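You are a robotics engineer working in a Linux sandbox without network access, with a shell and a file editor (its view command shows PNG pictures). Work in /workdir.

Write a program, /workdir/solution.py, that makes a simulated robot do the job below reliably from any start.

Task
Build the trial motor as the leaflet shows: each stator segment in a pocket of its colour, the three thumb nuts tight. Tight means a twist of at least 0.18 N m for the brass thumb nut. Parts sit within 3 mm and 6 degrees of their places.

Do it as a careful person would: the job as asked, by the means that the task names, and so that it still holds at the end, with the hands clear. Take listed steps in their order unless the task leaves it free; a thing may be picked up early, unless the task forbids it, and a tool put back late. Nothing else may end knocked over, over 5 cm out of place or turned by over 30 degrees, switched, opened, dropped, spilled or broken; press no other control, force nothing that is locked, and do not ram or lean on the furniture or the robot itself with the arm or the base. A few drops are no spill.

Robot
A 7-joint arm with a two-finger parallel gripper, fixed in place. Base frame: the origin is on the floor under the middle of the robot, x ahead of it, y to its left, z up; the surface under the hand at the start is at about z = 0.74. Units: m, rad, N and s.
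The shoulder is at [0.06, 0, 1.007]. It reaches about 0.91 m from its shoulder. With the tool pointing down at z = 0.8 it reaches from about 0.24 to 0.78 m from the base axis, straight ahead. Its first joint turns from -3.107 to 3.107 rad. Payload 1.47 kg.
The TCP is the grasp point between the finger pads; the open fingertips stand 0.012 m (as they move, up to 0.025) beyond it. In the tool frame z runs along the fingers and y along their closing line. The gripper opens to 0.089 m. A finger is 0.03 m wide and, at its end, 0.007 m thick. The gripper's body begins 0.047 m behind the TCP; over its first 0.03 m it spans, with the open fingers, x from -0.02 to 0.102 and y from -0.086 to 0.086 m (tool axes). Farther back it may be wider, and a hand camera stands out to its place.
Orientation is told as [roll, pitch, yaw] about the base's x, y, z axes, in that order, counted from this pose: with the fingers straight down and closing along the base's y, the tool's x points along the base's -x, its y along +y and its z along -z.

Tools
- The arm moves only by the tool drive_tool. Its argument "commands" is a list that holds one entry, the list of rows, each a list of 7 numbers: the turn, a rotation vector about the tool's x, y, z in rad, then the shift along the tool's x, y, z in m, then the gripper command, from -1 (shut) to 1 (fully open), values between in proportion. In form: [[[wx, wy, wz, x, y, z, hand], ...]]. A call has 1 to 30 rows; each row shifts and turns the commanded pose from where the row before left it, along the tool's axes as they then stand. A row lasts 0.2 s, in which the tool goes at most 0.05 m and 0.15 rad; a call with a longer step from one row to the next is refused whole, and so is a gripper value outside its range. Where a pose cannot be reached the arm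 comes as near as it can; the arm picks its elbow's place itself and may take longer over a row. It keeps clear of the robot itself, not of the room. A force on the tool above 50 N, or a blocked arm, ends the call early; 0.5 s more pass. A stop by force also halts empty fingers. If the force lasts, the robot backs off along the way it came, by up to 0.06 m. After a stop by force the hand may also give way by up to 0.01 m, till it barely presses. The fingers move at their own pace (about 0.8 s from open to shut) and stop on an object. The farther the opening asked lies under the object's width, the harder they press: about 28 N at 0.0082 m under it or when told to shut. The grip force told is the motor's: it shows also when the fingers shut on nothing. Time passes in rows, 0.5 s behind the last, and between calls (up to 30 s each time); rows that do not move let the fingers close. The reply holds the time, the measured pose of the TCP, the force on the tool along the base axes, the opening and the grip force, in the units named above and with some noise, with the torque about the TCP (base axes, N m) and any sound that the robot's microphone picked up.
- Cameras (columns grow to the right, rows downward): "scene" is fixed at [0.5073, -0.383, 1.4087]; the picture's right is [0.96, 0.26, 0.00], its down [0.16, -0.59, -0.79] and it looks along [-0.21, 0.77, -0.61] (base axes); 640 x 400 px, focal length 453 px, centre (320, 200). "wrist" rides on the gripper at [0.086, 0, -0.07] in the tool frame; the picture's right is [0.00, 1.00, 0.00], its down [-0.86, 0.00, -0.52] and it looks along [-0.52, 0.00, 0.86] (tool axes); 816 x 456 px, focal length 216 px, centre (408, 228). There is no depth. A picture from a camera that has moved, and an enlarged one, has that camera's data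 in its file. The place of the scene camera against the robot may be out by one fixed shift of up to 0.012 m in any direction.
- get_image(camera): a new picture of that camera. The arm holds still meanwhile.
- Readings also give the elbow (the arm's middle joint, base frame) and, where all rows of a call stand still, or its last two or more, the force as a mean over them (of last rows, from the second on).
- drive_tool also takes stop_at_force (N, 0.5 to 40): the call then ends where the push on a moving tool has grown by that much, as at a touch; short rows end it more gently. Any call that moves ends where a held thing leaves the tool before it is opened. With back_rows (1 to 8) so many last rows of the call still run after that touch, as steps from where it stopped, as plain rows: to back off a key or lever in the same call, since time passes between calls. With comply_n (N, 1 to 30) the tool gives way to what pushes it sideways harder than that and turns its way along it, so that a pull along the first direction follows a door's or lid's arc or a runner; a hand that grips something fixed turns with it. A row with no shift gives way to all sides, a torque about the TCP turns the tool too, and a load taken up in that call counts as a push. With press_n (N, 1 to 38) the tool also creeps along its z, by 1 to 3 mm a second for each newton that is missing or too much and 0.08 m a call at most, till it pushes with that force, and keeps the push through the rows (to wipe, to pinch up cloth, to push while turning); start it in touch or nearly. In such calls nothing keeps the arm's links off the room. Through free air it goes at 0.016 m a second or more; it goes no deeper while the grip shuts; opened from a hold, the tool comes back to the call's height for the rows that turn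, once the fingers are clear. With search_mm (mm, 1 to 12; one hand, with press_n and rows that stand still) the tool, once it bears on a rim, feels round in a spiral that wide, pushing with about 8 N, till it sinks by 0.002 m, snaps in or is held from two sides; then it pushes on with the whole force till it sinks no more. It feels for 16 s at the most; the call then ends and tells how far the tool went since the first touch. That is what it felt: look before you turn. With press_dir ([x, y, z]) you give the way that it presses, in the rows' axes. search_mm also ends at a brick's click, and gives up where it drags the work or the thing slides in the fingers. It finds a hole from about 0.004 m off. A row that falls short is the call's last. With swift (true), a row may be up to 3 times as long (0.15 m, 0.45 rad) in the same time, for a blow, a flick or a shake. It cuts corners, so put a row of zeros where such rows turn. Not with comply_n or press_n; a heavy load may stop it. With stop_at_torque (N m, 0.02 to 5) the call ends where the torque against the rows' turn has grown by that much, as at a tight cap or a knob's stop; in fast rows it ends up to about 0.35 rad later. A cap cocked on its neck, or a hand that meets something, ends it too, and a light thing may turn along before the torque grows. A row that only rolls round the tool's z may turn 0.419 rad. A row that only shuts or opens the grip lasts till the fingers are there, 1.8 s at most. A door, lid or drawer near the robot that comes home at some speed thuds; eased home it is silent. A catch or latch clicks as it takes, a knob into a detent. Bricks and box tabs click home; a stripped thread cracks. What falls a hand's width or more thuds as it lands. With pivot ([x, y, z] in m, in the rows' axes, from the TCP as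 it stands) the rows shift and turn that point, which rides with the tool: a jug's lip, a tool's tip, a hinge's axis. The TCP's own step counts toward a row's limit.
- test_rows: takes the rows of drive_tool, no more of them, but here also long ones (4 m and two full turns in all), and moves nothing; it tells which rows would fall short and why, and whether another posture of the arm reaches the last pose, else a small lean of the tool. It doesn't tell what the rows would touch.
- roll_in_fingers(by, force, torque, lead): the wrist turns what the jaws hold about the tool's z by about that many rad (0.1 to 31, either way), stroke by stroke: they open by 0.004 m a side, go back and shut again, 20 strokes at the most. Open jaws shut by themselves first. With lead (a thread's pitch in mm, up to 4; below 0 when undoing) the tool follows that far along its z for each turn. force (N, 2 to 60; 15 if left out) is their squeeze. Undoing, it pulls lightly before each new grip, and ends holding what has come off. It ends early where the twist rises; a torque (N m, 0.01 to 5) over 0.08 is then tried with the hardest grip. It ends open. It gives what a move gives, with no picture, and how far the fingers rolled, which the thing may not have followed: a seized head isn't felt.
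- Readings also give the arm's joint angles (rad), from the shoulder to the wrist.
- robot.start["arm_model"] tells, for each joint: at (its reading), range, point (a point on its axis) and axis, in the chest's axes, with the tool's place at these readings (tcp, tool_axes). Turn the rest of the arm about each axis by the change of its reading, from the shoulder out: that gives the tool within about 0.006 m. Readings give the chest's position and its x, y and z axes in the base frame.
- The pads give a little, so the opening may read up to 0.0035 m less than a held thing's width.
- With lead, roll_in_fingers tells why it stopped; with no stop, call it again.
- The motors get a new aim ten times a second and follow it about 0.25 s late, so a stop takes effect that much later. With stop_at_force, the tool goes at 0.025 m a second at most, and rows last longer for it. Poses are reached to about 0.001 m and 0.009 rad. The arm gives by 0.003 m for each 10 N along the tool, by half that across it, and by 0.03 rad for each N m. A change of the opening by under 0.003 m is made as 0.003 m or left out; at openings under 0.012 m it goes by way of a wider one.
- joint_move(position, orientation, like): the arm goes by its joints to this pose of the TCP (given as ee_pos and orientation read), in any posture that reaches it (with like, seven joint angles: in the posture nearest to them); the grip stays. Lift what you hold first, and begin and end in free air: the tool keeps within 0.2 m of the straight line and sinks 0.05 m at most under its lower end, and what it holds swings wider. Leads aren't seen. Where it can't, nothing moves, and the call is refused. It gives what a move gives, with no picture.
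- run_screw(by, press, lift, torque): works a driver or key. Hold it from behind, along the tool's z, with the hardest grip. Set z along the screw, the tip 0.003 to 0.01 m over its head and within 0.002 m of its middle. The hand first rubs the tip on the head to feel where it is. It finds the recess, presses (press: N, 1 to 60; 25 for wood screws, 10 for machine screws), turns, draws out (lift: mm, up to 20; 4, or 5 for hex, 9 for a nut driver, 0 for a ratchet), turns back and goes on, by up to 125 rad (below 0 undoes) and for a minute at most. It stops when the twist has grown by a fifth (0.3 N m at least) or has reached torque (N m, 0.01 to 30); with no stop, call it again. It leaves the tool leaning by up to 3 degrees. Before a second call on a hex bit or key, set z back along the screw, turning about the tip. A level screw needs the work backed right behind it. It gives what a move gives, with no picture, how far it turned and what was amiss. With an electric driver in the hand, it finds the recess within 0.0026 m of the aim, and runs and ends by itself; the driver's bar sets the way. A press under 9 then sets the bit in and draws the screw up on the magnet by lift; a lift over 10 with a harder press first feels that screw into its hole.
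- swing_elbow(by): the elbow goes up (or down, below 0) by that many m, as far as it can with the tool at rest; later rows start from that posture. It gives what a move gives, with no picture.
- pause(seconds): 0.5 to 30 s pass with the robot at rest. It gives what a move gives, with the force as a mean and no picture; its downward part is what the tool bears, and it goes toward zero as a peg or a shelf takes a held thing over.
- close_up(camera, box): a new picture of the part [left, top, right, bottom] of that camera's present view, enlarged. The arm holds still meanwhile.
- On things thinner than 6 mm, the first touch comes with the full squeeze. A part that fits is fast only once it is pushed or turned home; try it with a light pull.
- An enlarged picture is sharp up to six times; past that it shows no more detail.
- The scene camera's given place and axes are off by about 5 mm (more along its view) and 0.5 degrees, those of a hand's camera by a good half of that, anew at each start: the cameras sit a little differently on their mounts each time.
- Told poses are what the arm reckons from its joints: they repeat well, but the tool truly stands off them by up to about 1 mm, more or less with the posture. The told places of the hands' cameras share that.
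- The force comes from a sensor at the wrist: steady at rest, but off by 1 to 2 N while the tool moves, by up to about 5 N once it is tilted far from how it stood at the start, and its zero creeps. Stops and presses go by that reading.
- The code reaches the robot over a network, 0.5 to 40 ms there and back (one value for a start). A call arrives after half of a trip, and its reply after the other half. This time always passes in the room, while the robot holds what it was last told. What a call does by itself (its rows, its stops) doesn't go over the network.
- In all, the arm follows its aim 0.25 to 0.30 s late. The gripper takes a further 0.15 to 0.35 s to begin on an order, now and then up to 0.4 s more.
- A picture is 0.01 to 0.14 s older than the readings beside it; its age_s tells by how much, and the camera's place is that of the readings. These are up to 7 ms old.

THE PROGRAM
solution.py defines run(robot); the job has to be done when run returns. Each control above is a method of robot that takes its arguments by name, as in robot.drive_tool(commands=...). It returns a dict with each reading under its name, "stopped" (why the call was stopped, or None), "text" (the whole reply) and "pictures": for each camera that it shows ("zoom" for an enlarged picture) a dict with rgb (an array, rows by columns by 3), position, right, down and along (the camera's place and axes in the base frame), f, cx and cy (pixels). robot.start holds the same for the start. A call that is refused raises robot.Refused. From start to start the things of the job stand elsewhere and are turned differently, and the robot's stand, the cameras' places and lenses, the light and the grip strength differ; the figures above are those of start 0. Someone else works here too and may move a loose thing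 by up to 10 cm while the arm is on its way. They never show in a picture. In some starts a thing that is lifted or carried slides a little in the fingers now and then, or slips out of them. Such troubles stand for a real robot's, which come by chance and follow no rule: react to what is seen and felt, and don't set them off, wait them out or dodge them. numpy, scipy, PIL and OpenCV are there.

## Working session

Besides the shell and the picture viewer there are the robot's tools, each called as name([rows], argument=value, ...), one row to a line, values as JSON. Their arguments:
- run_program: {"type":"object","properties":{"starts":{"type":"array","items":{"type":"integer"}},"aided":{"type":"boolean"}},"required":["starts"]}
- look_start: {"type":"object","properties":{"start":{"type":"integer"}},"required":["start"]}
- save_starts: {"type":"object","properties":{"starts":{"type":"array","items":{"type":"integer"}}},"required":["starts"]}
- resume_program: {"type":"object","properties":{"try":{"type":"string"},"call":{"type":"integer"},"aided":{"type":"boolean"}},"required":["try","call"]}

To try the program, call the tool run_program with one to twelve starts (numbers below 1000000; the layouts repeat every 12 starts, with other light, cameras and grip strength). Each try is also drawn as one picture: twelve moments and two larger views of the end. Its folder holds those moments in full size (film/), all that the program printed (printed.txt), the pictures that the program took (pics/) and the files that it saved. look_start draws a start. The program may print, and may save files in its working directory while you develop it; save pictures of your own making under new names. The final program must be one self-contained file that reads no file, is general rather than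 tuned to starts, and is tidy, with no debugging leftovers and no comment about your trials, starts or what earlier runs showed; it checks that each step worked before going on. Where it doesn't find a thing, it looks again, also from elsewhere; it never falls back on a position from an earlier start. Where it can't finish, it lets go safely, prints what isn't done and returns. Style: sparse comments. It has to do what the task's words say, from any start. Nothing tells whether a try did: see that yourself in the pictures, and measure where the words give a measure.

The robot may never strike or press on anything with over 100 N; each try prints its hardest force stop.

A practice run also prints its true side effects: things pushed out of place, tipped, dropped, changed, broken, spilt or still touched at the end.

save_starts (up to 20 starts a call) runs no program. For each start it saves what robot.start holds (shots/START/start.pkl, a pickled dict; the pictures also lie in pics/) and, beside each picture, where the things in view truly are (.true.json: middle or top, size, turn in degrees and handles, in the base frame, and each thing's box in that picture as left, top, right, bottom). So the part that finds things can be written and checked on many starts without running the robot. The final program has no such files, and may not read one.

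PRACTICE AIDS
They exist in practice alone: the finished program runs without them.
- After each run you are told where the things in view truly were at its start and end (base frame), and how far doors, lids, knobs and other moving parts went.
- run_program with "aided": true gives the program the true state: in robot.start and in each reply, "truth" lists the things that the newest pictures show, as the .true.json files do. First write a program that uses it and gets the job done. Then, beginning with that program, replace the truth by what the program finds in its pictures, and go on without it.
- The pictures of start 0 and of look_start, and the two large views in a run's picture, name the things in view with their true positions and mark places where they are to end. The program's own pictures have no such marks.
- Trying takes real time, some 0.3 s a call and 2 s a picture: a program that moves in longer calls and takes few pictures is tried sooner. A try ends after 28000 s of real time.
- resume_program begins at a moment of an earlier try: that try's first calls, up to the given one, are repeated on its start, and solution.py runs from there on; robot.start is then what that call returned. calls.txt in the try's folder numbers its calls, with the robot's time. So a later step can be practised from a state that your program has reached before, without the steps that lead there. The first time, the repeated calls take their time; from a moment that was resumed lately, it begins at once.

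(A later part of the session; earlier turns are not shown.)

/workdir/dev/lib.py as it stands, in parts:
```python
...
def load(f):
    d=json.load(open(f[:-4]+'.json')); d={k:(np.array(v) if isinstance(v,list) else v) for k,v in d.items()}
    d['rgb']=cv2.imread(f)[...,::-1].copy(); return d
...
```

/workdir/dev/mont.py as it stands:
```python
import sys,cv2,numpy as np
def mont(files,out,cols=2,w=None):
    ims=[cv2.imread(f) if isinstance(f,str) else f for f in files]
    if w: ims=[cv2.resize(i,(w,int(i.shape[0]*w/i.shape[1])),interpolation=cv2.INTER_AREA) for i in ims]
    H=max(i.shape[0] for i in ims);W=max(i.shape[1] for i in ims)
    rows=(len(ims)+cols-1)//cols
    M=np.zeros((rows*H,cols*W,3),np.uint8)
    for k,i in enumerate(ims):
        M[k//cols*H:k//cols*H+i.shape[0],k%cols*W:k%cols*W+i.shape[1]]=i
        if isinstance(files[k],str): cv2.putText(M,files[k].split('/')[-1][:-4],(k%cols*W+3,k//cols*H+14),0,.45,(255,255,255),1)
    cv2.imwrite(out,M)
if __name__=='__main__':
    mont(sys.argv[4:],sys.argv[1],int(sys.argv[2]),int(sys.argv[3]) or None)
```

```bash
cd /workdir; cat src/a_head.py src/b_shapes.py
```

```text
"""Builds the trial motor step by step as its leaflet shows, guided by the wrist camera and by touch."""
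from dataclasses import dataclass

import cv2
import numpy as np
from scipy.ndimage import gaussian_filter1d
from scipy.optimize import least_squares
from scipy.spatial.transform import Rotation

MM = 1e-3
TAU = 2 * np.pi
EX, EY, UP = np.eye(3)
FLAT = np.array([1., 1., 0.])
DOWN = np.diag([-1., 1., -1.])
TABLE_GUESS = .74
CAMERA_AT = np.array([.086, 0., -.07])


class Trouble(Exception):
    """A step did not work out."""


def rot(v):
    return Rotation.from_rotvec(np.asarray(v, float)).as_matrix()


def rotvec(R):
    return Rotation.from_matrix(R).as_rotvec()


def norm(v):
    return np.linalg.norm(v, axis=-1)


def unit(v):
    return v / np.maximum(norm(v), 1e-12)[..., None]


def wrap(a, period=TAU):
    return (a + period / 2) % period - period / 2


def heading(a):
    return np.stack([np.cos(a), np.sin(a), np.zeros_like(a, float)], -1)


def bearing_of(v):
    return np.arctan2(v[1], v[0])


@dataclass
class Pose:
    p: np.ndarray
    R: np.ndarray

    def __matmul__(self, other):
        return Pose(self.p + self.R @ other.p, self.R @ other.R)

    def __call__(self, points):
        return np.asarray(points) @ self.R.T + self.p

    def __add__(self, shift):
        return Pose(self.p + shift, self.R)

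    def inv(self):
        return Pose(-self.R.T @ self.p, self.R.T)

    @property
    def yaw(self):
        return bearing_of(self.R[:, 0])

    @property
    def tilt(self):
        return np.arccos(min(1., abs(self.R[2, 2])))


def upright(p, yaw=0.):
    return Pose(np.array(p, float), rot(yaw * UP))


# ---------------------------------------------------------------- outlines of the parts
# An outline has a row for each edge sample: point, tangent, outward direction, and the mix of
# (red, green, blue, chroma) that is higher inside than outside; all zero takes either sense.

ANY = np.zeros(4)
LIGHT = np.array([.4, .2, .4, 0.])
GREY = np.array([.9, -.6, .4, -.5])
VIVID = np.array([0., 0., 0., 1.])
BRASS = np.array([1., 0., -.8, 0.])
PAINT = {'red': np.array([.8, -1., .2, 0.]), 'yellow': np.array([.4, .5, -.9, 0.]),
         'blue': np.array([-.5, -.4, .9, 0.])}
STUD_RADIUS = .067
POCKET_RADIUS = .0402
THIRDS = np.arange(3) * TAU / 3
LEAFLET_WIDTH, LEAFLET_LENGTH, LEAFLET_SLOPE = .42, .297, np.radians(62)


def samples(P, T, N, mix):
    return np.hstack([np.broadcast_to(x, (len(P), x.shape[-1])) for x in (P, T, N, mix)])


def line(a, b, outward, mix, step=1.6):
    a, b = np.array(a) * MM, np.array(b) * MM
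    n = max(2, round(norm(b - a) / step / MM))
    return samples(a + np.outer((np.arange(n) + .7) / (n + .4), b - a), unit(b - a), np.array(outward, float), mix)


def polygon(corners, z, mix, step=1.6):
    c = np.c_[corners, np.full(len(corners), z)]
    return np.vstack([line(a, b, unit(np.cross(b - a, UP)), mix, step) for a, b in zip(c, np.roll(c, -1, 0))])


def arc(r, z, mix, n=36, about=0., half=np.pi, x=0.):
    a = about + half * ((np.arange(n) + .5) * 2 / n - 1)
    return samples((r * heading(a) + [x, 0, z]) * MM, heading(a + TAU / 4), heading(a), mix)


def flanks(r, z0, z1, eye, mix, step=1.6):
    off = np.arccos(min(1., r * MM / max(norm(eye[:2]), 1e-6)))
    out = [heading(bearing_of(eye) + s * off) for s in (-1, 1)]
    return [line(r * d + z0 * UP, r * d + z1 * UP, d, mix, step) for d in out] if off > .9 else []


def turned(rows, a):
    out = rows.copy()
    out[:, :9] = (rows[:, :9].reshape(-1, 3) @ rot(a * UP).T).reshape(-1, 9)
    return out


def unhidden(rows, eye, r, top):
    """Drops the samples that lie behind a cylinder round the part's axis."""
    P = rows[:, :3]
    d = (eye - P) * (np.maximum(top * MM - P[:, 2], 0) / np.maximum(eye[2] - P[:, 2], 1e-6))[:, None]
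    t = np.clip(-(P * d * FLAT).sum(1) / np.maximum((d * d * FLAT).sum(1), 1e-12), 0, 1)
    return rows[(norm((P + t[:, None] * d) * FLAT) > r * MM) | (P[:, 2] >= top * MM)]


def half_width(y):
    return 13.25 + .364 * y


def segment_outline(colour):
    mix = PAINT[colour]
    caps = [[(-half_width(a), a), (half_width(a), a), (half_width(b), b), (-half_width(b), b)]
            for a, b in ((5.2, 15), (-15, -10.5))]
    tops = [polygon(c, 44, mix) for c in caps]

    def outline(eye):
        rows = list(tops)
        for s in (-1, 1):
            if (eye - [s * .01325, 0, 0]) @ [s * .94, -.342, 0] > .3 * norm(eye - .04 * UP):
                for a, b in ((7, 15), (-15, -12.2)):
                    for z, m in ((36, mix), (0, ANY)):
                        rows.append(line([s * half_width(a), a, z], [s * half_width(b), b, z], -UP, m))
                for y, out in ((6.7, 1), (-12, -1)):
                    rows.append(line([s * half_width(y), y, 2], [s * half_width(y), y, 35], out * EY, mix, 4))
        return np.vstack(rows)
    return outline


def bearing_outline(eye):
    return np.vstack([arc(13.1, 16, -LIGHT, 48), arc(8.8, 16, LIGHT, 28),
                      arc(15.8, 15.8, GREY, 20, bearing_of(-eye), 1.5)])


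def spacer_outline(eye):
    near, steep = bearing_of(eye), norm(eye[:2]) < .012
    rows = [arc(7.4, 15.6, LIGHT, 22, near + np.pi, 1.5), arc(3.6, 14.7, -LIGHT, 8, near + np.pi, 1.2),
            arc(7.45, 15.6 if steep else .4, LIGHT, 22, near, 1.4)]
    return np.vstack(rows + flanks(7.5, 1, 15, eye, LIGHT, 2.5))


def nut_outline(eye):
    return np.vstack([arc(13.2, 15.6, BRASS, 26, bearing_of(-eye), 1.6), arc(12.9, 15.6, BRASS, 14, bearing_of(eye), 1.4),
                      arc(3.35, 15.2, -BRASS, 14)])


def rotor_outline(eye):
    disc = unhidden(arc(22.5, 50, BRASS, 64), eye, 7, 118)
    over = min(110., 50 + 15 * max(eye[2] - .05, .01) / max(norm(eye[:2]), .01))
    return np.vstack([disc, arc(5.1, 118, ANY, 10, bearing_of(-eye), 1.5)]
                     + flanks(6, 51, over, eye, -BRASS, max(2., (over - 50) / 8)))


def lying_rotor_outline(eye):
    rows = flanks(24, 21, 49, eye, ANY, 3) + flanks(6, 60, 116, eye, ANY, 4) + flanks(6, 1, 11, eye, ANY, 3)
    rows += [arc(r, z, ANY, n, bearing_of(eye), 1.3) for r, z, n in ((24, 20, 14), (24, 50, 14), (6, 118, 5))]
    return np.vstack(rows)


def silhouette(r, height, eye, mix, n, half=np.pi, hole=False):
    """The edge of a plate round a stud's place, which is its top edge on the far side."""
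    rows = arc(r, 0, mix, n, 0, half, STUD_RADIUS / MM)
    rows[:, 2] = height * MM * ((((eye - rows[:, :3]) * rows[:, 6:9]).sum(1) < 0) != hole)
    return rows


def thrice(third, eye):
    return np.vstack([turned(third(rot(-a * UP) @ eye), a) for a in THIRDS])


def ring_outline(eye):
    tracks = [arc(r + 1.56 * s, 11.1, s * BRASS, 5, 0, .85) for r in (35.9, 41.9, 47.9) for s in (-1, 1)]
    post = turned(arc(3.25, 16.9, np.array([0., 1., -.3, 0.]), 12, x=42), TAU / 6)
    rows = thrice(lambda e: np.vstack(tracks + [post, silhouette(9, 3.3, e, np.array([0., -1., 0., 0.]), 12, 2.)]), eye)
    return unhidden(rows, eye, 53, 11)


def shield_outline(eye):
    def arm(e):
        sides = [line([27, 8 * s, z], [55, 8 * s, z], s * EY, GREY, 5) for s in (-1, 1) for z in [6 * (s * e[1] < .008)]]
        return np.vstack(sides + [silhouette(9.75, 5.9, e, GREY, 16, 2.),
                                  arc(3.5, 6, -LIGHT, 8, bearing_of(e - STUD_RADIUS * EX), 1.5, STUD_RADIUS / MM)])
    far = bearing_of(-eye)
    return np.vstack([unhidden(thrice(arm, eye), eye, 22, 18), arc(22, 17.6, LIGHT, 12, far, 1.3),
                      arc(17.5, 18, ANY, 12, far + np.pi, 1.2), arc(16.45, 16.7, ANY, 12, far, 1.2)])


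def stand_outline(eye):
    return np.vstack([arc(22, 27.5, LIGHT, 30, bearing_of(-eye), 1.6), arc(6.9, 27, -LIGHT, 12)])


RIM_MARKS = np.vstack([turned(polygon([(58.1, -10), (63, -10), (63, 10), (58.1, 10)], 44.3, VIVID, 4), k * TAU / 9)
                       for k in range(9)])
FLOOR_MARKS = np.vstack([turned(polygon([(36.1, -6.9), (49.8, -6.9), (49.8, 6.9), (36.1, 6.9)], 30.3, VIVID, 5), k * TAU / 9)
                         for k in range(9)])


def housing_outline(eye):
    P = FLOOR_MARKS[:, :3]
    at_rim = P + (eye - P) * (.044 - P[:, 2:]) / (eye[2] - P[:, 2:])
    clear = (norm(at_rim[:, :2]) < .055) & (norm((at_rim - P)[:, :2]) < .009)
    return np.vstack([RIM_MARKS, FLOOR_MARKS[clear], arc(64.1, 44, LIGHT, 40, bearing_of(-eye), 1.4)])


def plate_outline(half, height):
    rows = polygon([(-half, -half), (half, -half), (half, half), (-half, half)], height, np.array([0., -1., 0., 0.]), 6)
    return lambda eye: rows[((eye - rows[:, :3]) * rows[:, 6:9]).sum(1) < 0]


def stud_outline(eye):
    return thrice(lambda e: np.vstack([arc(6.5, 43, LIGHT, 12, 0, 1.2, 67), arc(2, 108.5, ANY, 6, x=67)]), eye)


LEAFLET_RISE = LEAFLET_LENGTH * np.array([0, np.cos(LEAFLET_SLOPE), np.sin(LEAFLET_SLOPE)])
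LEAFLET_EDGE = np.vstack([line(-LEAFLET_WIDTH / 2 / MM * EX, LEAFLET_WIDTH / 2 / MM * EX, -EY, GREY, 15)]
                         + [line(x * EX, x * EX + .4 * LEAFLET_RISE / MM, np.sign(x) * EX, GREY, 15)
                            for x in (-LEAFLET_WIDTH / 2 / MM, LEAFLET_WIDTH / 2 / MM)])


# ---------------------------------------------------------------- the room that things take, as surface points

def drum(r, z0, z1, x=0., hollow=0.):
    circles = [(q, z1) for q in np.arange(r, hollow, -4)] + [(r, z) for z in np.arange(z0, z1, 6)]
    return np.vstack([arc(q, z, ANY, max(5, int(1.4 * q)), x=x)[:, :3] for q, z in circles])


def sheet(corner, a, b, step):
    u, v = np.meshgrid(*(np.linspace(0, 1, int(norm(np.array(e)) / step) + 2) for e in (a, b)))
    return (np.array(corner) + np.outer(u, a) + np.outer(v, b)) * MM


def threefold(points):
    return np.vstack([points @ rot(a * UP).T for a in THIRDS])


def plate(half, height):
    return sheet([-half, -half, height], 2 * half * EX, 2 * half * EY, 6)


SEGMENT_BODY = np.array([(u * half_width(y), y, z) for y in np.linspace(-15, 15, 8) for u in np.linspace(-1, 1, 8)
                         for z in np.linspace(0, 44, 9) if abs(u) == 1 or abs(y) == 15 or z == 44]) * MM
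RING_BODY = np.vstack([drum(53, 0, 11, hollow=28), threefold(drum(9, 0, 4, 67)), threefold(drum(3.3, 11, 17, -42))])
SHIELD_BODY = np.vstack([drum(22, 0, 18), threefold(np.vstack([
    drum(9.8, 0, 6, 67), sheet([22, -8, 6], 36 * EX, 16 * EY, 5), sheet([22, -2, 11], 22 * EX, 4 * EY, 5)]))])
HOUSING_BODY = np.vstack([drum(64, 10, 44, hollow=55), threefold(drum(3, 44, 108.5, 67)), threefold(drum(6.5, 25, 43, 67))])
LEAFLET_BODY = sheet(-LEAFLET_WIDTH / 2 / MM * EX, LEAFLET_WIDTH / MM * EX, LEAFLET_RISE / MM, 9)
```

```bash
cd /workdir; cat src/c_view.py
```

```text
# ---------------------------------------------------------------- pictures

class View:
    """A picture with its camera, corrected for the mount's error and the colour cast."""

    def __init__(self, pic, mount=np.zeros(6), gain=1., screens=()):
        rgb = pic['rgb'].astype(np.float32) * np.float32(gain)
        self.img = np.dstack([rgb, np.ptp(rgb, axis=2)])
        self.size = np.array(rgb.shape[1::-1])
        self.f, self.c = pic['f'], np.array([pic['cx'], pic['cy']]) - .5
        u, _, v = np.linalg.svd(np.array([pic['right'], pic['down'], pic['along']]).T)
        self.told = Pose(np.array(pic['position'], float), u @ v)
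        self.screens = screens
        self.remount(mount)

    def remount(self, mount):
        self.cam = self.told @ Pose(mount[:3], rot(mount[3:6]))
        self.eye = self.cam.p

    def project(self, P):
        q = (P - self.eye) @ self.cam.R
        return self.f * q[..., :2] / np.maximum(q[..., 2:], 1e-3) + self.c

    def at_height(self, uv, z):
        uv = np.asarray(uv, float)
        d = np.concatenate([(uv - self.c) / self.f, np.ones(uv.shape[:-1] + (1,))], -1) @ self.cam.R.T
        return self.eye + d * (z - self.eye[2]) / np.minimum(d[..., 2:], -.05)

    def pixel(self, P):
        return max((P - self.eye) @ self.cam.R[:, 2], .02) / self.f

    def colours(self, uv, img=None):
        m = uv.reshape(-1, uv.shape[-2], 2).astype(np.float32)
        out = cv2.remap(self.img if img is None else img, m, None, cv2.INTER_LINEAR, borderMode=cv2.BORDER_REPLICATE)
        return out.reshape(*uv.shape[:-1], -1)

    def shows(self, P, margin=3):
        """Which points lie in the picture and not behind the hand."""
        uv = self.project(P)
        ok = ((uv > margin) & (uv < self.size - 1 - margin)).all(-1)
        for frame, lo, hi in self.screens:
            e = frame(self.eye)
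            d = frame(P) - e + 1e-12
            a, b = (lo - e) / d, (hi - e) / d
            enter, leave = np.minimum(a, b).max(-1), np.maximum(a, b).min(-1)
            ok &= (enter > leave) | (enter > 1) | (leave < 0)
        return ok

    def place(self, outline, pose):
        rows = outline(pose.inv()(self.eye))
        P = pose(rows[:, :3])
        uv = self.project(P)
        t = unit(self.project(P + 1e-4 * rows[:, 3:6] @ pose.R.T) - uv)
        n = t[:, ::-1] * [1, -1]
        n *= np.sign(((self.project(P + 1e-4 * rows[:, 6:9] @ pose.R.T) - uv) * n).sum(1) + 1e-12)[:, None]
        return rows, P, uv, n

    def search(self, outline, poses, span, step):
        """Coarse match: slides each pose over a square of the table plane and gives the best."""
        g = np.arange(-span, span + step / 2, step)
        shifts = np.stack(np.meshgrid(g, g, [0.]), -1).reshape(-1, 3)
        gap = max(1.2, .8 * step / self.pixel(poses[0].p))
        img = cv2.GaussianBlur(self.img, (0, 0), gap / 2) if gap > 2 else self.img
        best = (-1., poses[0])
        for pose in poses:
            rows, P, uv, n = self.place(outline, pose)
            keep = np.flatnonzero(self.shows(P))[::1 + len(P) // 130]
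            if len(keep) < 8:
                continue
            at, mix = self.project(P[keep] + shifts[:, None]), rows[keep, 9:]
            d = self.colours(at - gap * n[keep], img) - self.colours(at + gap * n[keep], img)
            score = np.tanh(contrast(d, mix) / 30).sum(1) / max(len(keep), .6 * min(len(P), 130))
            if score.max() > best[0]:
                best = (score.max(), pose + shifts[score.argmax()])
        return best

    def edges(self, outline, pose, reach):
        """Finds the picture's edge across each visible sample."""
        rows, P, uv, n = self.place(outline, pose)
        total, keep = len(P), self.shows(P)
        rows, uv, n = rows[keep], uv[keep], n[keep]
        if len(uv) < 8:
            return None
        reach = max(1.5, reach / self.pixel(pose.p))
        s = np.arange(-np.ceil(reach) - 3, np.ceil(reach) + 3.1, .5)
        across = uv[:, None] + s[:, None] * n[:, None]
        profile = sum(self.colours(across + k * (n[:, ::-1] * [1, -1])[:, None]) for k in (-1.2, 0, 1.2)) / 3
        drop = -6 * gaussian_filter1d(profile, 1.8, axis=1, order=1, mode='nearest')
        force = contrast(drop.transpose(1, 0, 2), rows[:, 9:]).T
        peak = (force >= np.roll(force, 1, 1)) & (force > np.roll(force, -1, 1)) & (force > 7) & (abs(s) <= reach)
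        i = (peak * np.sqrt(abs(force)) * np.exp(-(s / reach) ** 2)).argmax(1).clip(1, len(s) - 2)
        k = np.arange(len(i))
        a, b, c = force[k, i - 1], force[k, i], force[k, i + 1]
        offset = s[i] + .25 * np.clip((a - c) / np.minimum(a - 2 * b + c, -1e-6), -2, 2)
        ok = peak[k, i]
        return rows[ok, :3], (uv + offset[:, None] * n)[ok], n[ok], max(len(uv), .45 * total)


def contrast(d, mix):
    signed = (d * mix).sum(-1)
    return signed if mix.any(1).all() else np.where(mix.any(1), signed, .6 * norm(d[..., :3]))


def refine(views, outline, pose, slack, reaches=(2.5, 1.2, .7), frame=np.eye(3)):
    """Fits a pose to the edges; slack is how far it may stray along and about the axes of frame."""
    start, x, slack, score = pose, np.zeros(6), np.array(slack, float), 0.
    for reach in reaches:
        found = [(v, e) for v in views for e in [v.edges(outline, pose, reach * MM)] if e and len(e[0]) > 5]
        if not found:
            return 0., pose
        for _ in range(4):
            H, g, hits = np.eye(6), -x, 0
            for view, (P, uv, n, _) in found:
                W = pose(P)
                q = (W - view.eye) @ view.cam.R
                miss = ((uv - view.project(W)) * n).sum(1)
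                grad = np.c_[n, -(n * q[:, :2]).sum(1) / q[:, 2]] * (view.f / q[:, 2:]) @ view.cam.R.T
                J = np.hstack([grad @ frame, np.cross(W - pose.p, grad) @ frame]) * slack
                fine = max(.7, .3 * MM / view.pixel(pose.p))
                scale = max(.6 * fine, reach * MM / view.pixel(pose.p) / 3.5)
                w = 1 / (1 + (miss / scale) ** 2) ** 2 / fine ** 2
                H, g = H + J.T @ (J * w[:, None]), g + J.T @ (w * miss)
                hits += (abs(miss) < 1.3 * fine).sum()
            x = x + np.linalg.solve(H, g)
            pose = Pose(start.p + frame @ (x * slack)[:3], rot(frame @ (x * slack)[3:]) @ start.R)
        score = hits / sum(e[3] for _, e in found)
    return score, pose


def classify(img):
    r, g, b, chroma = np.moveaxis(img, -1, 0)
    top = np.maximum(np.maximum(r, g), b)
    green = (g > 1.18 * r) & (g > 1.08 * b)
    warm = (r > 60) & (r > .98 * g) & (g - b > .15 * r)
    return {'table': green,
            'red': (r > 60) & (g < .52 * r) & (abs(g - b) < .15 * r),
            'blue': (b > 60) & (b > 1.45 * r) & (b > 1.2 * g),
            'yellow': warm & (g > .58 * r) & (g - b > .26 * r),
            'copper': warm & (g < .62 * r),
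            'pale': ~green & (chroma < .24 * top) & (top > 105),
            'neutral': ~green & (chroma < .24 * top + 6)}


def blobs(view, mask, z):
    """Gives the middle, the deepest point and the length of each patch, taken to lie at height z."""
    out = []
    for contour in cv2.findContours(mask.astype(np.uint8), cv2.RETR_LIST, cv2.CHAIN_APPROX_NONE)[0]:
        if len(contour) < 10 or cv2.contourArea(contour, True) > -12:
            continue
        P = view.at_height(contour[:, 0], z)
        (x, y), r = cv2.minEnclosingCircle(P[:, :2].astype(np.float32) * 1000)
        corner = contour[:, 0].min(0) - 1
        filled = np.zeros((np.ptp(contour[:, 0], axis=0) + 3)[::-1], np.uint8)
        cv2.drawContours(filled, [contour - corner], 0, 1, -1)
        deepest = cv2.minMaxLoc(cv2.distanceTransform(filled, cv2.DIST_L2, 5))[3] + corner
        out.append((np.array([x * MM, y * MM, z]), view.at_height(deepest, z), 2 * r * MM))
    return out


@dataclass
class Kind:
    """How a sort of part looks and how much room it takes."""
    name: str
    outline: object
    masks: tuple
    face: float
    lengths: tuple
    span: float
    turns: np.ndarray
    radius: float
    height: float
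    good: float = .62


ROUND = np.zeros(1)
KINDS = {k.name: k for k in [
    Kind('housing', housing_outline, ('pale',), .044, (.09, .2), .012, np.radians(np.arange(0, 40, 4)), .066, .108, .5),
    Kind('ring', ring_outline, ('copper',), .012, (.06, .11), .004, np.radians(np.arange(0, 120, 3)), .052, .017, .5),
    Kind('shield', shield_outline, ('pale',), .016, (.07, .18), .008, np.radians(np.arange(0, 120, 3)), .021, .018, .5),
    Kind('stand', stand_outline, ('pale',), .027, (.035, .08), .014, ROUND, .022, .028),
    Kind('rotor', rotor_outline, ('yellow',), .05, (.034, .07), .01, ROUND, .024, .118, .55),
    *[Kind(c, segment_outline(c), (c,), .044, (.024, .075), .018, np.radians(np.arange(0, 360, 10)), .02, .044, .55)
      for c in PAINT],
    Kind('bearing', bearing_outline, ('pale', 'neutral'), .016, (.014, .045), .006, ROUND, .016, .016),
    Kind('nut', nut_outline, ('yellow',), .015, (.02, .045), .008, ROUND, .013, .015),
    Kind('spacer', spacer_outline, ('pale',), .012, (.011, .04), .006, ROUND, .0075, .016)]}
ON_TABLE = (.004, .004, .0003, .001, .001, .2)


@dataclass(eq=False)
class Part:
    kind: Kind
    pose: Pose
    score: float = 1.
    slant: float = 0.


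def match(view, kind, p, span):
    step = max(1.5 * MM, span / 8)
    rough, pose = view.search(kind.outline, [upright(p, a) for a in kind.turns], span, step)
    if rough < .2:
        return Part(kind, pose, 0.)
    score, pose = refine([view], kind.outline, pose, ON_TABLE)
    return Part(kind, pose, score, norm(unit(pose.p - view.eye)[:2]))


def detect(view, table, names, near=None, within=np.inf):
    """Finds the upright parts of the named kinds in one picture."""
    masks, found = classify(view.img), []
    for kind in (KINDS[n] for n in names):
        tried = []
        for mask in kind.masks:
            for middle, deepest, length in blobs(view, masks[mask], table + kind.face):
                p = (deepest if kind.name in ('housing', 'shield') else middle) * FLAT + table * UP
                if not kind.lengths[0] < length < kind.lengths[1] or any(norm(p - t) < kind.span / 2 for t in tried):
                    continue
                if near is None or norm((p - near)[:2]) < within:
                    tried.append(p)
                    found.append(match(view, kind, p, kind.span))
    return [f for f in found if f.score > f.kind.good]
```

```bash
cd /workdir; cat src/d_arm.py src/e_calib.py
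```

```text
# ---------------------------------------------------------------- the arm

OPEN = .089
HAND_DOWN = np.diag([1., -1., -1.])
CAMERA_AXES = np.array([[0, 1, 0], [-.856, 0, -.517], [-.517, 0, .856]]).T
TWIST_LIMIT = 2.95


def hand(yaw, lean=0., toward=0.):
    """Tool axes with the camera's side along yaw and the fingers leaning toward a heading."""
    return rot(-lean * heading(toward + TAU / 4)) @ rot(yaw * UP) @ HAND_DOWN


def tip(width):
    """How far the fingertips stand beyond the TCP at this opening."""
    return np.sqrt(.055 ** 2 - (.03547 - (OPEN - width) / 2) ** 2) - .02974


def hand_boxes(width):
    """Boxes in the tool frame that hold the fingers (first), the gripper, the camera and the wrist."""
    w, t = width / 2, tip(width)
    finger = np.array([[(-.015, w, t - .013), (.015, w + .007, t)], [(-.015, w, t - .032), (.015, w + .0135, t - .013)],
                       [(-.015, w, t - .052), (.015, w + .025, t - .032)], [(-.015, w, -.06), (.015, w + .043, t - .052)]])
    body = [[(-.02, -.052, -.08), (.02, .052, -.047)], [(-.042, -.055, -.3), (.042, .055, -.077)],
            [(.02, -.03, -.11), (.103, .03, -.05)], [(-.067, -.03, -.14), (-.02, .03, -.092)]]
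    return np.vstack([finger, np.sort(finger * [1, -1, 1], axis=1), body])


def between(a, b, t):
    return Pose(a.p + t * (b.p - a.p), a.R @ rot(t * rotvec(a.R.T @ b.R)))


class Arm:
    """Keeps track of the commanded pose and turns paths into rows."""

    def __init__(self, robot):
        model = robot.start['arm_model']
        joints = np.array(model['point']) + robot.start['chest position']
        along = np.array(model['tool_axes'][2])
        to_tcp = np.array(model['tcp']) - model['point'][5]
        self.robot, self.shoulder = robot, joints[1]
        self.span = norm(joints[3] - joints[1]) + norm(joints[5] - joints[3])
        self.length, self.crank = to_tcp @ along, norm(np.cross(to_tcp, along))
        self.lens = robot.start['pictures']['wrist']
        self.asked = OPEN
        self.read(robot.start)
        self.aim = self.pose

    def read(self, reply):
        self.reply = reply
        self.pose = Pose(np.array(reply['ee_pos'], float),
                         Rotation.from_euler('xyz', reply['orientation']).as_matrix() @ DOWN)
        self.width, self.force = reply['gripper_width'], np.array(reply['wrist_force'], float)
        return reply.get('stopped')

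    def azimuth(self, p):
        return bearing_of(p - self.shoulder)

    def polar(self, pose):
        """Azimuth, radius, height, lean (two) and the wrist's twist of a pose."""
        az = self.azimuth(pose.p)
        R = rot(-az * UP) @ pose.R
        axis = np.cross(-UP, R[:, 2])
        lean = unit(axis) * np.arctan2(norm(axis), -R[2, 2])
        return np.array([az, norm((pose.p - self.shoulder)[:2]), pose.p[2], *lean[:2],
                         -bearing_of(rot(-lean) @ R[:, 0])])

    def unpolar(self, c):
        return Pose(self.shoulder * FLAT + c[1] * heading(c[0]) + c[2] * UP,
                    rot(c[0] * UP) @ rot([c[3], c[4], 0]) @ rot(-c[5] * UP) @ HAND_DOWN)

    def reaches(self, pose, spare=.004):
        az, r, _, _, _, twist = self.polar(pose)
        z, out = pose.R[:, 2], heading(az)
        wrist = pose.p - self.length * z - self.crank * unit(out - (out @ z) * z)
        return norm(wrist - self.shoulder) < self.span - spare and r > .2 and abs(twist) < TWIST_LIMIT and abs(az) < 1.9

    def swing(self, a, b, step=.04, turn=.13):
        """A path round the base that keeps the wrist within its range and starts and ends softly."""
        a, b = self.polar(a), self.polar(b)
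        d = b - a
        n = max(norm([d[0] * max(a[1], b[1]), d[1], d[2]]) / step, (abs(d[0] - d[5]) + norm(d[3:5])) / turn)
        steps = np.ones(int(n) + 1) if n < 2 else np.r_[.5, np.ones(int(n)), .5]
        return [self.unpolar(a + t * d) for t in np.cumsum(steps) / steps.sum()]

    def follow(self, path, **options):
        """Drives through the poses and tells why it stopped early, if it did."""
        grip = float(np.clip(2 * self.asked / OPEN - 1, -1, 1))
        for i in range(0, len(path), 30):
            piece = path[i:i + 30]
            steps = [a.inv() @ b for a, b in zip([self.aim] + piece, piece)]
            rows = [[*map(float, rotvec(s.R)), *map(float, s.p), grip] for s in steps]
            stopped = self.read(self.robot.drive_tool(commands=[rows], **options))
            self.aim = self.pose if stopped or 'press_n' in options else piece[-1]
            if stopped:
                return stopped

    def line(self, a, b, step=.03, turn=.12):
        n = int(max(norm(b.p - a.p) / step, norm(rotvec(a.R.T @ b.R)) / turn)) + 1
        return [between(a, b, (i + 1) / n) for i in range(n)]

    def move(self, goal, step=.03, **options):
        return self.follow(self.line(self.aim, goal, step), **options)

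    def grip(self, width):
        self.asked = min(max(width, 0.), OPEN)
        self.follow([self.aim])
        return self.width

    def picture(self, point, zoom):
        lens = self.lens
        q = self.pose.inv()(point) - CAMERA_AT
        x, y, z = q @ CAMERA_AXES
        half = np.array([lens['cx'], lens['cy']])
        middle = np.clip(half + lens['f'] * np.array([x, y]) / max(z, .01), half / zoom, 2 * half - half / zoom)
        box = [int(round(v)) for v in (*(middle - half / zoom), *(middle + half / zoom))]
        return self.robot.close_up(camera='wrist', box=box)['pictures']['zoom']


def match_housing(view, p, turns, span):
    """Finds the housing in a picture whose camera is not yet calibrated."""
    poses = [upright(p + dz * UP, a) for a in turns for dz in (-.007, 0, .007)]
    pose = view.search(housing_outline, poses, span, .002)[1]
    return refine([view], housing_outline, pose, (.01, .01, .01, .02, .02, .1), (3, 2, 1.2, .7))


def calibrate(views, housing, doubt):
    """Fits the camera's mount and the housing's pose together to views from all round; doubt is that of its height."""
    found = []
    for view in views:
        score, pose = match_housing(view, housing.p, [housing.yaw], .02)
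        if score > .5:
            found.append((view, view.edges(housing_outline, pose, .7 * MM)))
    if len(found) < 4:
        raise Trouble('the housing is not seen well enough')

    def misses(x):
        pose, out = upright(housing.p + x[6:9], housing.yaw + x[9]), [.3 * x[:6] / .005, x[8:9] / doubt]
        for view, (P, uv, n, _) in found:
            view.remount(x[:6])
            out.append(((uv - view.project(pose(P))) * n).sum(1))
        return np.concatenate(out)

    x = least_squares(misses, np.zeros(10), x_scale=1e-3).x
    fit = least_squares(misses, x, x_scale=1e-3, loss='cauchy', f_scale=.4)
    return fit.x[:6], upright(housing.p + fit.x[6:9], housing.yaw + fit.x[9]), np.median(abs(fit.fun))


def find_leaflet(views, housing, facing):
    """Looks for the foot of the standing leaflet beyond the housing."""
    maps = [cv2.blur(m['pale'] - 1. * m['table'], (5, 5)).astype(np.float32) for m in (classify(v.img) for v in views)]
    rows = LEAFLET_EDGE[::2]
    probes = np.vstack([rows[:, :3] + s * .014 * rows[:, 6:9] for s in (-1, 1)])
    sense = np.repeat([1, -1], len(rows))
    grid = np.stack(np.meshgrid(np.arange(.12, .5, .015), np.arange(-.4, .4, .02), [0.]), -1).reshape(-1, 3)
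    places = housing.p + grid @ rot(facing * UP).T
    best = (0., None)
    for yaw in facing - TAU / 4 + np.arange(-.75, .8, .075):
        P = places[:, None] + probes @ rot(yaw * UP).T
        seen = [v.shows(P) for v in views]
        votes = sum(v.colours(v.project(P), m)[..., 0] * s for v, m, s in zip(views, maps, seen))
        score = (votes / np.maximum(sum(seen), 1) * sense).mean(1)
        if score.max() > best[0]:
            best = (score.max(), upright(places[score.argmax()], yaw))
    if best[0] < .35:
        return None
    return refine(views, lambda eye: LEAFLET_EDGE, best[1], (.02, .02, 1e-5, .05, 1e-5, .1), (20, 10, 5, 3))[1]
```

```bash
cd /workdir; cat dev/p0.py; cat dev/lib.py; cat dev/build.sh
```

```text
np.set_printoptions(suppress=True,precision=1,linewidth=170)
class T:
    def __init__(s,robot,cal=None):
        if 'wrist' not in robot.start['pictures']: robot.start['pictures']['wrist']=robot.get_image(camera='wrist')['pictures']['wrist']
        s.robot=robot; s.arm=Arm(robot); s.mount=np.zeros(6); s.gain=1.
        if cal is not None:
            cal=np.array(cal); s.mount=cal[:6]; s.H=upright(cal[6:9],cal[9]); s.gain=cal[10:13]
            s.arm.asked=OPEN if s.arm.width>.085 else s.arm.width
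    def go(s,goal,z=.93):
        a=s.arm; p0=a.aim+UP*max(0,z-a.aim.p[2]); p1=goal+UP*max(0,z-goal.p[2])
        for i in range(40):
            if not a.reaches(p0,.003): p0=p0+-.003*heading(a.azimuth(p0.p))
            if not a.reaches(p1,.003): p1=p1+-.003*heading(a.azimuth(p1.p))
        r=a.follow(a.line(a.aim,p0)+a.swing(p0,p1)+a.line(p1,goal)+[goal])
        if r: print('STOP',r)
    def settle(s,goal):
        a=s.arm
        for i in range(4):
            if norm(a.aim.p-a.pose.p)<.0015: break
            b=a.pose.p; a.follow([a.aim]*2); print('   waited',(a.pose.p-b)*1e3)
        for i in range(3):
            e=goal.p-a.pose.p; w=rotvec(goal.R@a.pose.R.T)
            if abs(e).max()<.00062 and abs(w).max()<.007: break
            if norm(e)>.004: print('far off',e*1e3,a.reply['text'][:300]); a.aim=a.pose
            n=Pose(a.aim.p+e,rot(w)@a.aim.R); a.follow(a.line(a.aim,n)+[n])
        a.aim=Pose(a.aim.p,a.aim.R)
    def log(s,t):
        a=s.arm; print('%s t%.0f'%(t,a.reply['t']),a.pose.p*1e3,'F',a.force,'w%.1f g%.0f'%(a.width*1e3,a.reply['gripper_force']),'q3 %.2f'%a.reply['joint angles'][2],(a.reply['stopped'] or '')[:60],a.reply.get('sound',''))
    def view(s,P,zoom): return View(s.arm.picture(P,zoom),s.mount,s.gain)
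    def calib(s,H):
        a=s.arm; az=a.azimuth(H); views=[]
        for rel,back,lean,h in ((-2.5,.04,0,.2),(-1.15,.16,.35,.18),(0,.04,0,.2),(1.15,-.02,-.35,.2),(2.5,.04,0,.2)):
            yaw=az+rel; R=hand(yaw,-lean,yaw); p=H+(h+.04)*UP+back*heading(yaw)-R@CAMERA_AT
            s.go(Pose(p,R),.9); pic=a.picture(H+.04*UP,1.7)
            if not views:
                v=View(pic); s.gain=np.array([75,135,95])/np.median(v.img[classify(v.img)['table']][:,:3],0)
            views.append(View(pic,gain=s.gain))
        r,pose=match_housing(views[0],H,KINDS['housing'].turns,.016); pose=upright(pose.p*FLAT+.74*UP,pose.yaw)
        s.mount,s.H,res=calibrate(views,pose)
        print('CAL',np.round(np.r_[s.mount,s.H.p,s.H.yaw,s.gain],5).tolist(),res)
        v=views[2]; v.remount(s.mount); m=classify(v.img); cols=[]
        for k in range(9):
            u=v.project(s.H(np.r_[.060*heading(k*TAU/9)[:2],.044])).round().astype(int); cols.append(max(PAINT,key=lambda c:v.img[u[1],u[0]]@PAINT[c]))
        print(cols); s.cols=cols
    def look(s,name,p,yaw=None,h=.17):
        a=s.arm; p=np.array(p,float)*FLAT+s.H.p[2]*UP; yaw=a.azimuth(p)+1.2 if yaw is None else yaw
        R=hand(yaw); s.go(Pose(p+h*UP+.04*UP+.03*heading(yaw)-R@CAMERA_AT,R),.92)
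        part=match(s.view(p+.02*UP,2.),KINDS[name],p,.012)
        print('look',name,'%.2f'%part.score,part.pose.p*1e3,'yaw %.1f'%np.degrees(part.pose.yaw)); return part.pose
    def nearyaw(s,p,yaw,period,pref=1.2):
        c=s.arm.azimuth(p)+pref; return c+wrap(yaw-c,period)
    def pick(s,pose,yaw,width,tipz,opening=None,close=0.):
        a=s.arm; a.asked=opening or width+.016
        g=Pose(pose.p+UP*(tipz+tip(width)),hand(yaw))
        s.go(g+.03*UP,.9); s.settle(g+.03*UP); a.move(g,stop_at_force=5); s.log('down')
        a.grip(close); a.follow([a.aim]*2); s.log('grip')
        held=Pose(a.pose.p,a.pose.R).inv()@pose; held.p[1]=0
        a.move(a.aim+.04*UP,.01); a.follow([a.aim]*3); s.log('lift')
        return held
    def put(s,held,seat,above=.02,stop=0.,force=6,z=.93,pic=True):
        a=s.arm; g=seat@held.inv()
        s.go(g+above*UP,z); s.settle(g+above*UP); s.log('over')
        if pic: a.picture(a.pose(held.p),2.5)
        a.move(a.aim+UP*(stop-above),stop_at_force=force); a.follow([a.aim]*2); s.log('in')
        print('   part off seat',((a.pose@held).p-seat.p)*1e3)
    def leave(s,w):
        a=s.arm; a.grip(w); a.follow([a.aim]); s.log('open'); a.move(a.aim+.05*UP); a.follow([a.aim]); a.picture(a.pose.p-.07*UP,2.)
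    def touch(s,p,yaw,w=0.,force=5,depth=.004):
        a=s.arm; a.asked=w; g=Pose(p+UP*tip(w),hand(yaw)); s.go(g+.015*UP,g.p[2]+.03); a.follow([a.aim]*2); f0=a.force[2]
        a.move(g-0 if 0 else g+(-depth*UP),stop_at_force=force); a.follow([a.aim]*3); s.log('touch')
        print('   top at %.1f (exp %.1f) dF %.1f'%((a.pose.p[2]-tip(a.width))*1e3,p[2]*1e3,a.force[2]-f0)); a.move(a.aim+.03*UP)
    def press(s,p,yaw,w=0.,forces=(10,20,30,38)):
        a=s.arm; a.asked=w; g=Pose(p+UP*tip(w),hand(yaw)); s.go(g+.012*UP,g.p[2]+.06); s.settle(g+.012*UP)
        a.move(g+(-.01*UP),stop_at_force=4); s.log('touch')
        for f in forces:
            a.follow([a.aim]*10,press_n=f); s.log('press %d'%f); print('   top at %.1f'%((a.pose.p[2]-tip(a.width))*1e3),a.reply['text'][-200:] if f==forces[0] else '')
        a.move(a.aim+.02*UP); a.move(g+(-.015*UP),stop_at_force=3); a.follow([a.aim]*2); print('   top at %.1f'%((a.pose.p[2]-tip(a.width))*1e3)); a.move(a.aim+.06*UP)
    def measure(s,name,held,zoom=1.7,slack=(.003,.0006,.003,.01,.08,.02)):
        a=s.arm; v=s.view(a.pose(held([0,0,.01])),zoom); v.screens=[(a.pose.inv(),lo-.0007,hi+.0007) for lo,hi in hand_boxes(a.width if name!='ring' else .039)[:8]]
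        sc,p=refine([v],KINDS[name].outline,a.pose@held,slack,frame=a.pose.R); new=a.pose.inv()@p
        print('  held %.2f'%sc,(new.p-held.p)*1e3,np.degrees(rotvec(new.R@held.R.T))); return new
    def insert(s,name,held,seat,above,stop=0.,force=12,z=.95,tilt=True):
        a=s.arm; g=seat@held.inv()
        s.go(g+above*UP,z); new=s.measure(name,held)
        held=new if tilt else Pose(new.p,held.R)
        g=seat@held.inv(); a.move(g+above*UP); s.settle(g+above*UP); s.log('over'); print('   part off seat',((a.pose@held).p-seat.p)*1e3,np.degrees(rotvec((a.pose@held).R@seat.R.T)))
        a.move(a.aim+UP*(stop-above),stop_at_force=force); a.follow([a.aim]*2); s.log('in')
        print('   part off seat',((a.pose@held).p-seat.p)*1e3); return held
CAL0=[0.00233, -0.0018, 0.00334, -0.00034, 0.00588, 0.00075, 0.30733, 0.44905, 0.74, 0.0865, 0.89286, 0.96429, 1.01064]
import glob, json, pickle, sys, time
SRC=''.join(open(f).read() for f in sorted(glob.glob('/workdir/src/[a-y]_*.py')))
open('/tmp/alllib.py','w').write(SRC)
exec(compile(SRC,'/tmp/alllib.py','exec'))
np.set_printoptions(suppress=True,precision=2,linewidth=170)
def load(f):
    d=json.load(open(f[:-4]+'.json')); d={k:(np.array(v) if isinstance(v,list) else v) for k,v in d.items()}
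    d['rgb']=cv2.imread(f)[...,::-1].copy(); return d
def overlay(view,items,scale=1,label=True):
    im=cv2.resize(np.clip(view.img[...,2::-1],0,255).astype(np.uint8),None,fx=scale,fy=scale,interpolation=cv2.INTER_CUBIC)
    for it in items:
        outline,pose,text=(it.kind.outline,it.pose,'%s %.2f'%(it.kind.name,it.score)) if isinstance(it,Part) else it
        rows,P,uv,n=view.place(outline,pose)
        for u,s in zip((uv+.5)*scale-.5,view.shows(P)):
            if abs(u).max()<9999: cv2.circle(im,(int(round(u[0])),int(round(u[1]))),0 if scale<2 else 1,(255,255,0) if s else (255,0,255),-1)
        u=view.project(pose.p)*scale
        if label and abs(u).max()<9999: cv2.putText(im,text,(int(u[0])-20,int(u[1])+25),0,.42,(255,255,255),1)
    return im
from mont import mont
def truth(s): return json.load(open(f'/workdir/shots/{s%12}/pics/000_scene.true.json'))['things']
CAL0=np.load('/workdir/dev/cal_0.npy')
def views_of(run,cal=CAL0): return {int(f.split('/')[-1][:3]):View(load(f),cal[:6],cal[10:13]) for f in sorted(glob.glob(f'/workdir/runs/{run}/pics/*zoom.png'))}
def circle(views,pose,c,r,z,mix=ANY,about=0,half=np.pi,side=None,reaches=(1.5,1,.6,.4),fix=None):
    x=np.array([c[0],c[1],z,r],float)
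    for reach in reaches:
        def ol(eye,x=x):
            ab,hf=(about,half) if side is None else (bearing_of(side*(eye-np.r_[x[:2],0]*MM)),1.5)
            rows=arc(x[3],x[2],mix,60,ab,hf); rows[:,:2]+=x[:2]*MM; return rows
        E=[(v,e) for v in views for e in [v.edges(ol,pose,reach*MM)] if e and len(e[0])>3]
        D=[unit((e[0]-np.r_[x[:2],0]*MM)*FLAT) for v,e in E]
        def f(y): return np.concatenate([((e[1]-v.project(pose((d*y[3]+y[:3])*MM)))*e[2]).sum(1) for (v,e),d in zip(E,D)]+[(y-x)*(.05 if fix is None else np.array(fix)*100+.05)])
        s=least_squares(f,x,loss='cauchy',f_scale=.5); x=s.x
    return 'r_c %.2f ang %.2f z %.2f r %.2f  inl %d/%d'%(norm(x[:2]),np.degrees(bearing_of(x)),x[2],x[3],(abs(s.fun)<.8).sum(),60*len(views))
#!/bin/bash
# usage: build.sh [extra.py]
cd /workdir
if [ -n "$1" ]; then cat src/[a-y]_*.py "$@" > solution.py; else cat src/[a-z]_*.py > solution.py; fi
python3 -m py_compile solution.py && wc -l solution.py
```

View /workdir/start0/pics/000_scene.png

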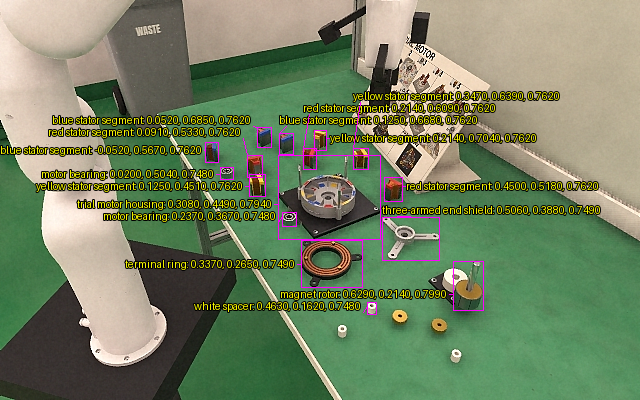

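```bash
cd /workdir; cat dev/t7.py; cat dev/t1.py; cat dev/e3.py; cat dev/e4.py; python3 - <<'E'
import json
d=json.load(open('shots/0/pics/000_scene.true.json'))
print(d.keys())
for t in d['things']: print(t)
E
```

```text
from lib import *
ims=[]
for s in (13,14,16,20,21):
    c=np.load(f'cal_{s}.npy'); vs=list(views_of(f'007_start{s}',c).values()); H=upright(c[6:9],c[9]); t=time.time()
    az=bearing_of(H.p-.06*EX); L=find_leaflet(vs[:7],H,az)
    print(s,time.time()-t,L and (((L.p-H.p)@rot(az*UP)).round(3),np.degrees(L.yaw-az+TAU/4).round(1),np.degrees(rotvec(rot(-L.yaw*UP)@L.R)).round(1)))
    best=sorted(vs[:7],key=lambda v:-v.shows(L(LEAFLET_EDGE[:,:3])).sum())[:2]
    for v in best:
        im=overlay(v,[],1)
        for u in v.project(L(LEAFLET_EDGE[:,:3])): cv2.circle(im,(int(u[0]),int(u[1])),2,(0,0,255),-1)
        ims.append(im)
    ol=plate_outline(90,10); r,p=vs[7].search(ol,[upright(H.p,a) for a in np.radians(np.arange(0,90,2))],0,.002)
    sc,p=refine(vs[7:],ol,p,(1e-5,1e-5,.005,1e-5,1e-5,.05),(4,2,1,.7)); print('  plate',r,sc,(p.p-H.p)*1e3,np.degrees(p.yaw))
    print('  studs',[round(sum(v.search(stud_outline,[upright(H.p,H.yaw+TAU/18+k*TAU/9)],0,.0005)[0] for v in vs[7:]),2) for k in range(3)])
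mont(ims[:9],'../v/a.png',3,600)
from lib import *
ims=[]
for s in map(int,sys.argv[1:]):
    fs=sorted(glob.glob(f'../runs/007_start{s}/pics/*zoom.png'))[:7]
    v=View(load(fs[3])); m=classify(v.img)['table']; med=np.median(v.img[m][:,:3],0); gain=np.array([75,135,95])/med
    out=[];t=time.time()
    for f in fs:
        v=View(load(f),gain=gain); parts=detect(v,.74,KINDS,np.array([.06,0,0]),.95)
        out+=parts
        if parts: ims.append(overlay(v,parts))
    print(s,med,'%.1fs'%(time.time()-t),' '.join('%s%d'%(p.kind.name[:3],p.score*100) for p in sorted(out,key=lambda p:p.kind.name)))
mont(ims[:6],'../v/a.png',2)
def run(robot):
    a=Arm(robot)
    H=np.array([.308,.449,.78])
    for yaw in (2.3,3.9,5.5): a.view(H,yaw,.23,.05,1.8)
    a.view(H,.3,.2,.2,2.5,.35); a.view(H,2.2,.25,-.08,2,-.35); a.view(H,-1,.18,.25,2.5,.5)
    ROT=[.629,.214,.79]
    a.view(ROT,-.3,.10,.25,3); a.view(ROT,-1.2,.09,.22,3); a.view(ROT,-1.2,.22,0,3)
    a.view([.463,.162,.75],-.3,.12,.15,6);a.zoom([.525,.155,.75],6); a.zoom([.59,.27,.76],6)
    a.view([.49,.162,.75],-.8,.12,0.01,2.5)
    a.view([.506,.388,.75],-.3,.12,.22,4)
    a.view([.506,.388,.75],2.5,.25,.03,2)
    a.view([.337,.265,.75],-.3,.25,.03,2)
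    a.view([.337,.265,.75],2,.12,.2,3.5)
    a.move([*a.cp[:2],.95])
    for yaw in (.3,1.85):
        a.jump([.45,-.0,1.05],hand(yaw)); a.szoom(a.p+[0,0,.02],2.2)
    a.grip(0.03); a.szoom(a.p+[0,0,.02],2.2); a.zoom(a.p,2.5)
    a.jump([.45,-.0,1.05],hand(.3)); a.szoom(a.p+[0,0,.02],2.2)
    a.jump([.55,.0,.85],hand(1.5))
    for w in (0,.03,.06,.089):
        a.grip(w); a.move([.55,0,.775],v=1); a.move([.55,0,.745],stop_at_force=4,v=1); print(a.d['text'][:400] if w==0 else '')
        a.read(robot.pause(seconds=.5)); print(a.p,a.force,a.width)
        a.move([.55,0,.79],v=1)
def run(robot):
    a=Arm(robot)
    H=np.array([t for t in robot.start['truth'] if 'housing' in t['name']][0]['centre']); H[2]=.78
    az0=np.arctan2(H[1],H[0]-.06)
    def still(): a.read(robot.drive_tool(commands=[[[0]*6+[a.g]]]))
    for k in range(-3,4):
        az=az0+k*.38
        a.jump(a.shoulder*[1,1,0]+.55*heading(az)+1.05*UP,hand(az+np.pi/2)); still()
        robot.close_up(camera='wrist',box=[190,16,626,260])
    for rel,back,lean,h in ((.6,.04,0,.2),(2.,.16,.35,.18),(np.pi,.04,0,.2),(4.3,-.02,-.35,.2),(5.6,.04,0,.2)):
        yaw=az0+rel; R=hand(yaw,lean,yaw); p=H+h*UP-back*heading(yaw)-R@CAM_AT
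        a.jump(p,R); still(); a.zoom(H,1.7)
dict_keys(['time_s', 'things'])
{'name': 'trial motor housing', 'centre': [0.308, 0.449, 0.794], 'size': [0.18, 0.18, 0.108], 'yaw': -45.0, 'tilt': 0, 'foot_top_z': [0.74, 0.848], 'box': [278, 155, 380, 239]}
{'name': 'red stator segment', 'centre': [0.45, 0.518, 0.762], 'size': [0.037, 0.03, 0.044], 'yaw': -33.0, 'tilt': 0, 'foot_top_z': [0.74, 0.784], 'box': [384, 177, 402, 201]}
{'name': 'yellow stator segment', 'centre': [0.125, 0.451, 0.762], 'size': [0.037, 0.03, 0.044], 'yaw': -56.0, 'tilt': 0, 'foot_top_z': [0.74, 0.784], 'box': [249, 174, 265, 196]}
{'name': 'blue stator segment', 'centre': [0.125, 0.668, 0.762], 'size': [0.037, 0.03, 0.044], 'yaw': -125.0, 'tilt': 0, 'foot_top_z': [0.74, 0.784], 'box': [279, 133, 293, 154]}
{'name': 'red stator segment', 'centre': [0.214, 0.609, 0.762], 'size': [0.037, 0.03, 0.044], 'yaw': -87.0, 'tilt': 0, 'foot_top_z': [0.74, 0.784], 'box': [303, 148, 316, 169]}
{'name': 'yellow stator segment', 'centre': [0.214, 0.704, 0.762], 'size': [0.037, 0.03, 0.044], 'yaw': -6.0, 'tilt': 0, 'foot_top_z': [0.74, 0.784], 'box': [314, 130, 326, 150]}
{'name': 'blue stator segment', 'centre': [-0.052, 0.567, 0.762], 'size': [0.037, 0.03, 0.044], 'yaw': -65.0, 'tilt': 0, 'foot_top_z': [0.74, 0.784], 'box': [205, 142, 218, 162]}
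{'name': 'red stator segment', 'centre': [0.091, 0.533, 0.762], 'size': [0.037, 0.03, 0.044], 'yaw': 35.0, 'tilt': 0, 'foot_top_z': [0.74, 0.784], 'box': [247, 155, 262, 177]}
{'name': 'yellow stator segment', 'centre': [0.347, 0.639, 0.762], 'size': [0.037, 0.03, 0.044], 'yaw': -59.0, 'tilt': 0, 'foot_top_z': [0.74, 0.784], 'box': [353, 148, 368, 169]}
{'name': 'blue stator segment', 'centre': [0.052, 0.685, 0.762], 'size': [0.037, 0.03, 0.044], 'yaw': -120.0, 'tilt': 0, 'foot_top_z': [0.74, 0.784], 'box': [257, 127, 271, 147]}
{'name': 'motor bearing', 'centre': [0.02, 0.504, 0.748], 'size': [0.032, 0.032, 0.016], 'yaw': 162.0, 'tilt': 0, 'foot_top_z': [0.74, 0.756], 'box': [220, 167, 233, 179]}
{'name': 'motor bearing', 'centre': [0.237, 0.367, 0.748], 'size': [0.032, 0.032, 0.016], 'yaw': 118.0, 'tilt': 0, 'foot_top_z': [0.74, 0.756], 'box': [282, 212, 296, 226]}
{'name': 'magnet rotor', 'centre': [0.629, 0.214, 0.799], 'size': [0.048, 0.048, 0.118], 'yaw': 55.0, 'tilt': 0, 'foot_top_z': [0.74, 0.858], 'box': [453, 261, 483, 310]}
{'name': 'terminal ring', 'centre': [0.337, 0.265, 0.749], 'size': [0.128, 0.132, 0.017], 'yaw': 153.0, 'tilt': 0, 'foot_top_z': [0.74, 0.757], 'box': [301, 240, 362, 287]}
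{'name': 'three-armed end shield', 'centre': [0.506, 0.388, 0.749], 'size': [0.129, 0.134, 0.018], 'yaw': 25.0, 'tilt': 0, 'foot_top_z': [0.74, 0.758], 'box': [382, 217, 439, 260]}
{'name': 'white spacer', 'centre': [0.463, 0.162, 0.748], 'size': [0.015, 0.015, 0.016], 'yaw': 165.0, 'tilt': 0, 'foot_top_z': [0.74, 0.756], 'box': [367, 302, 376, 314]}
```

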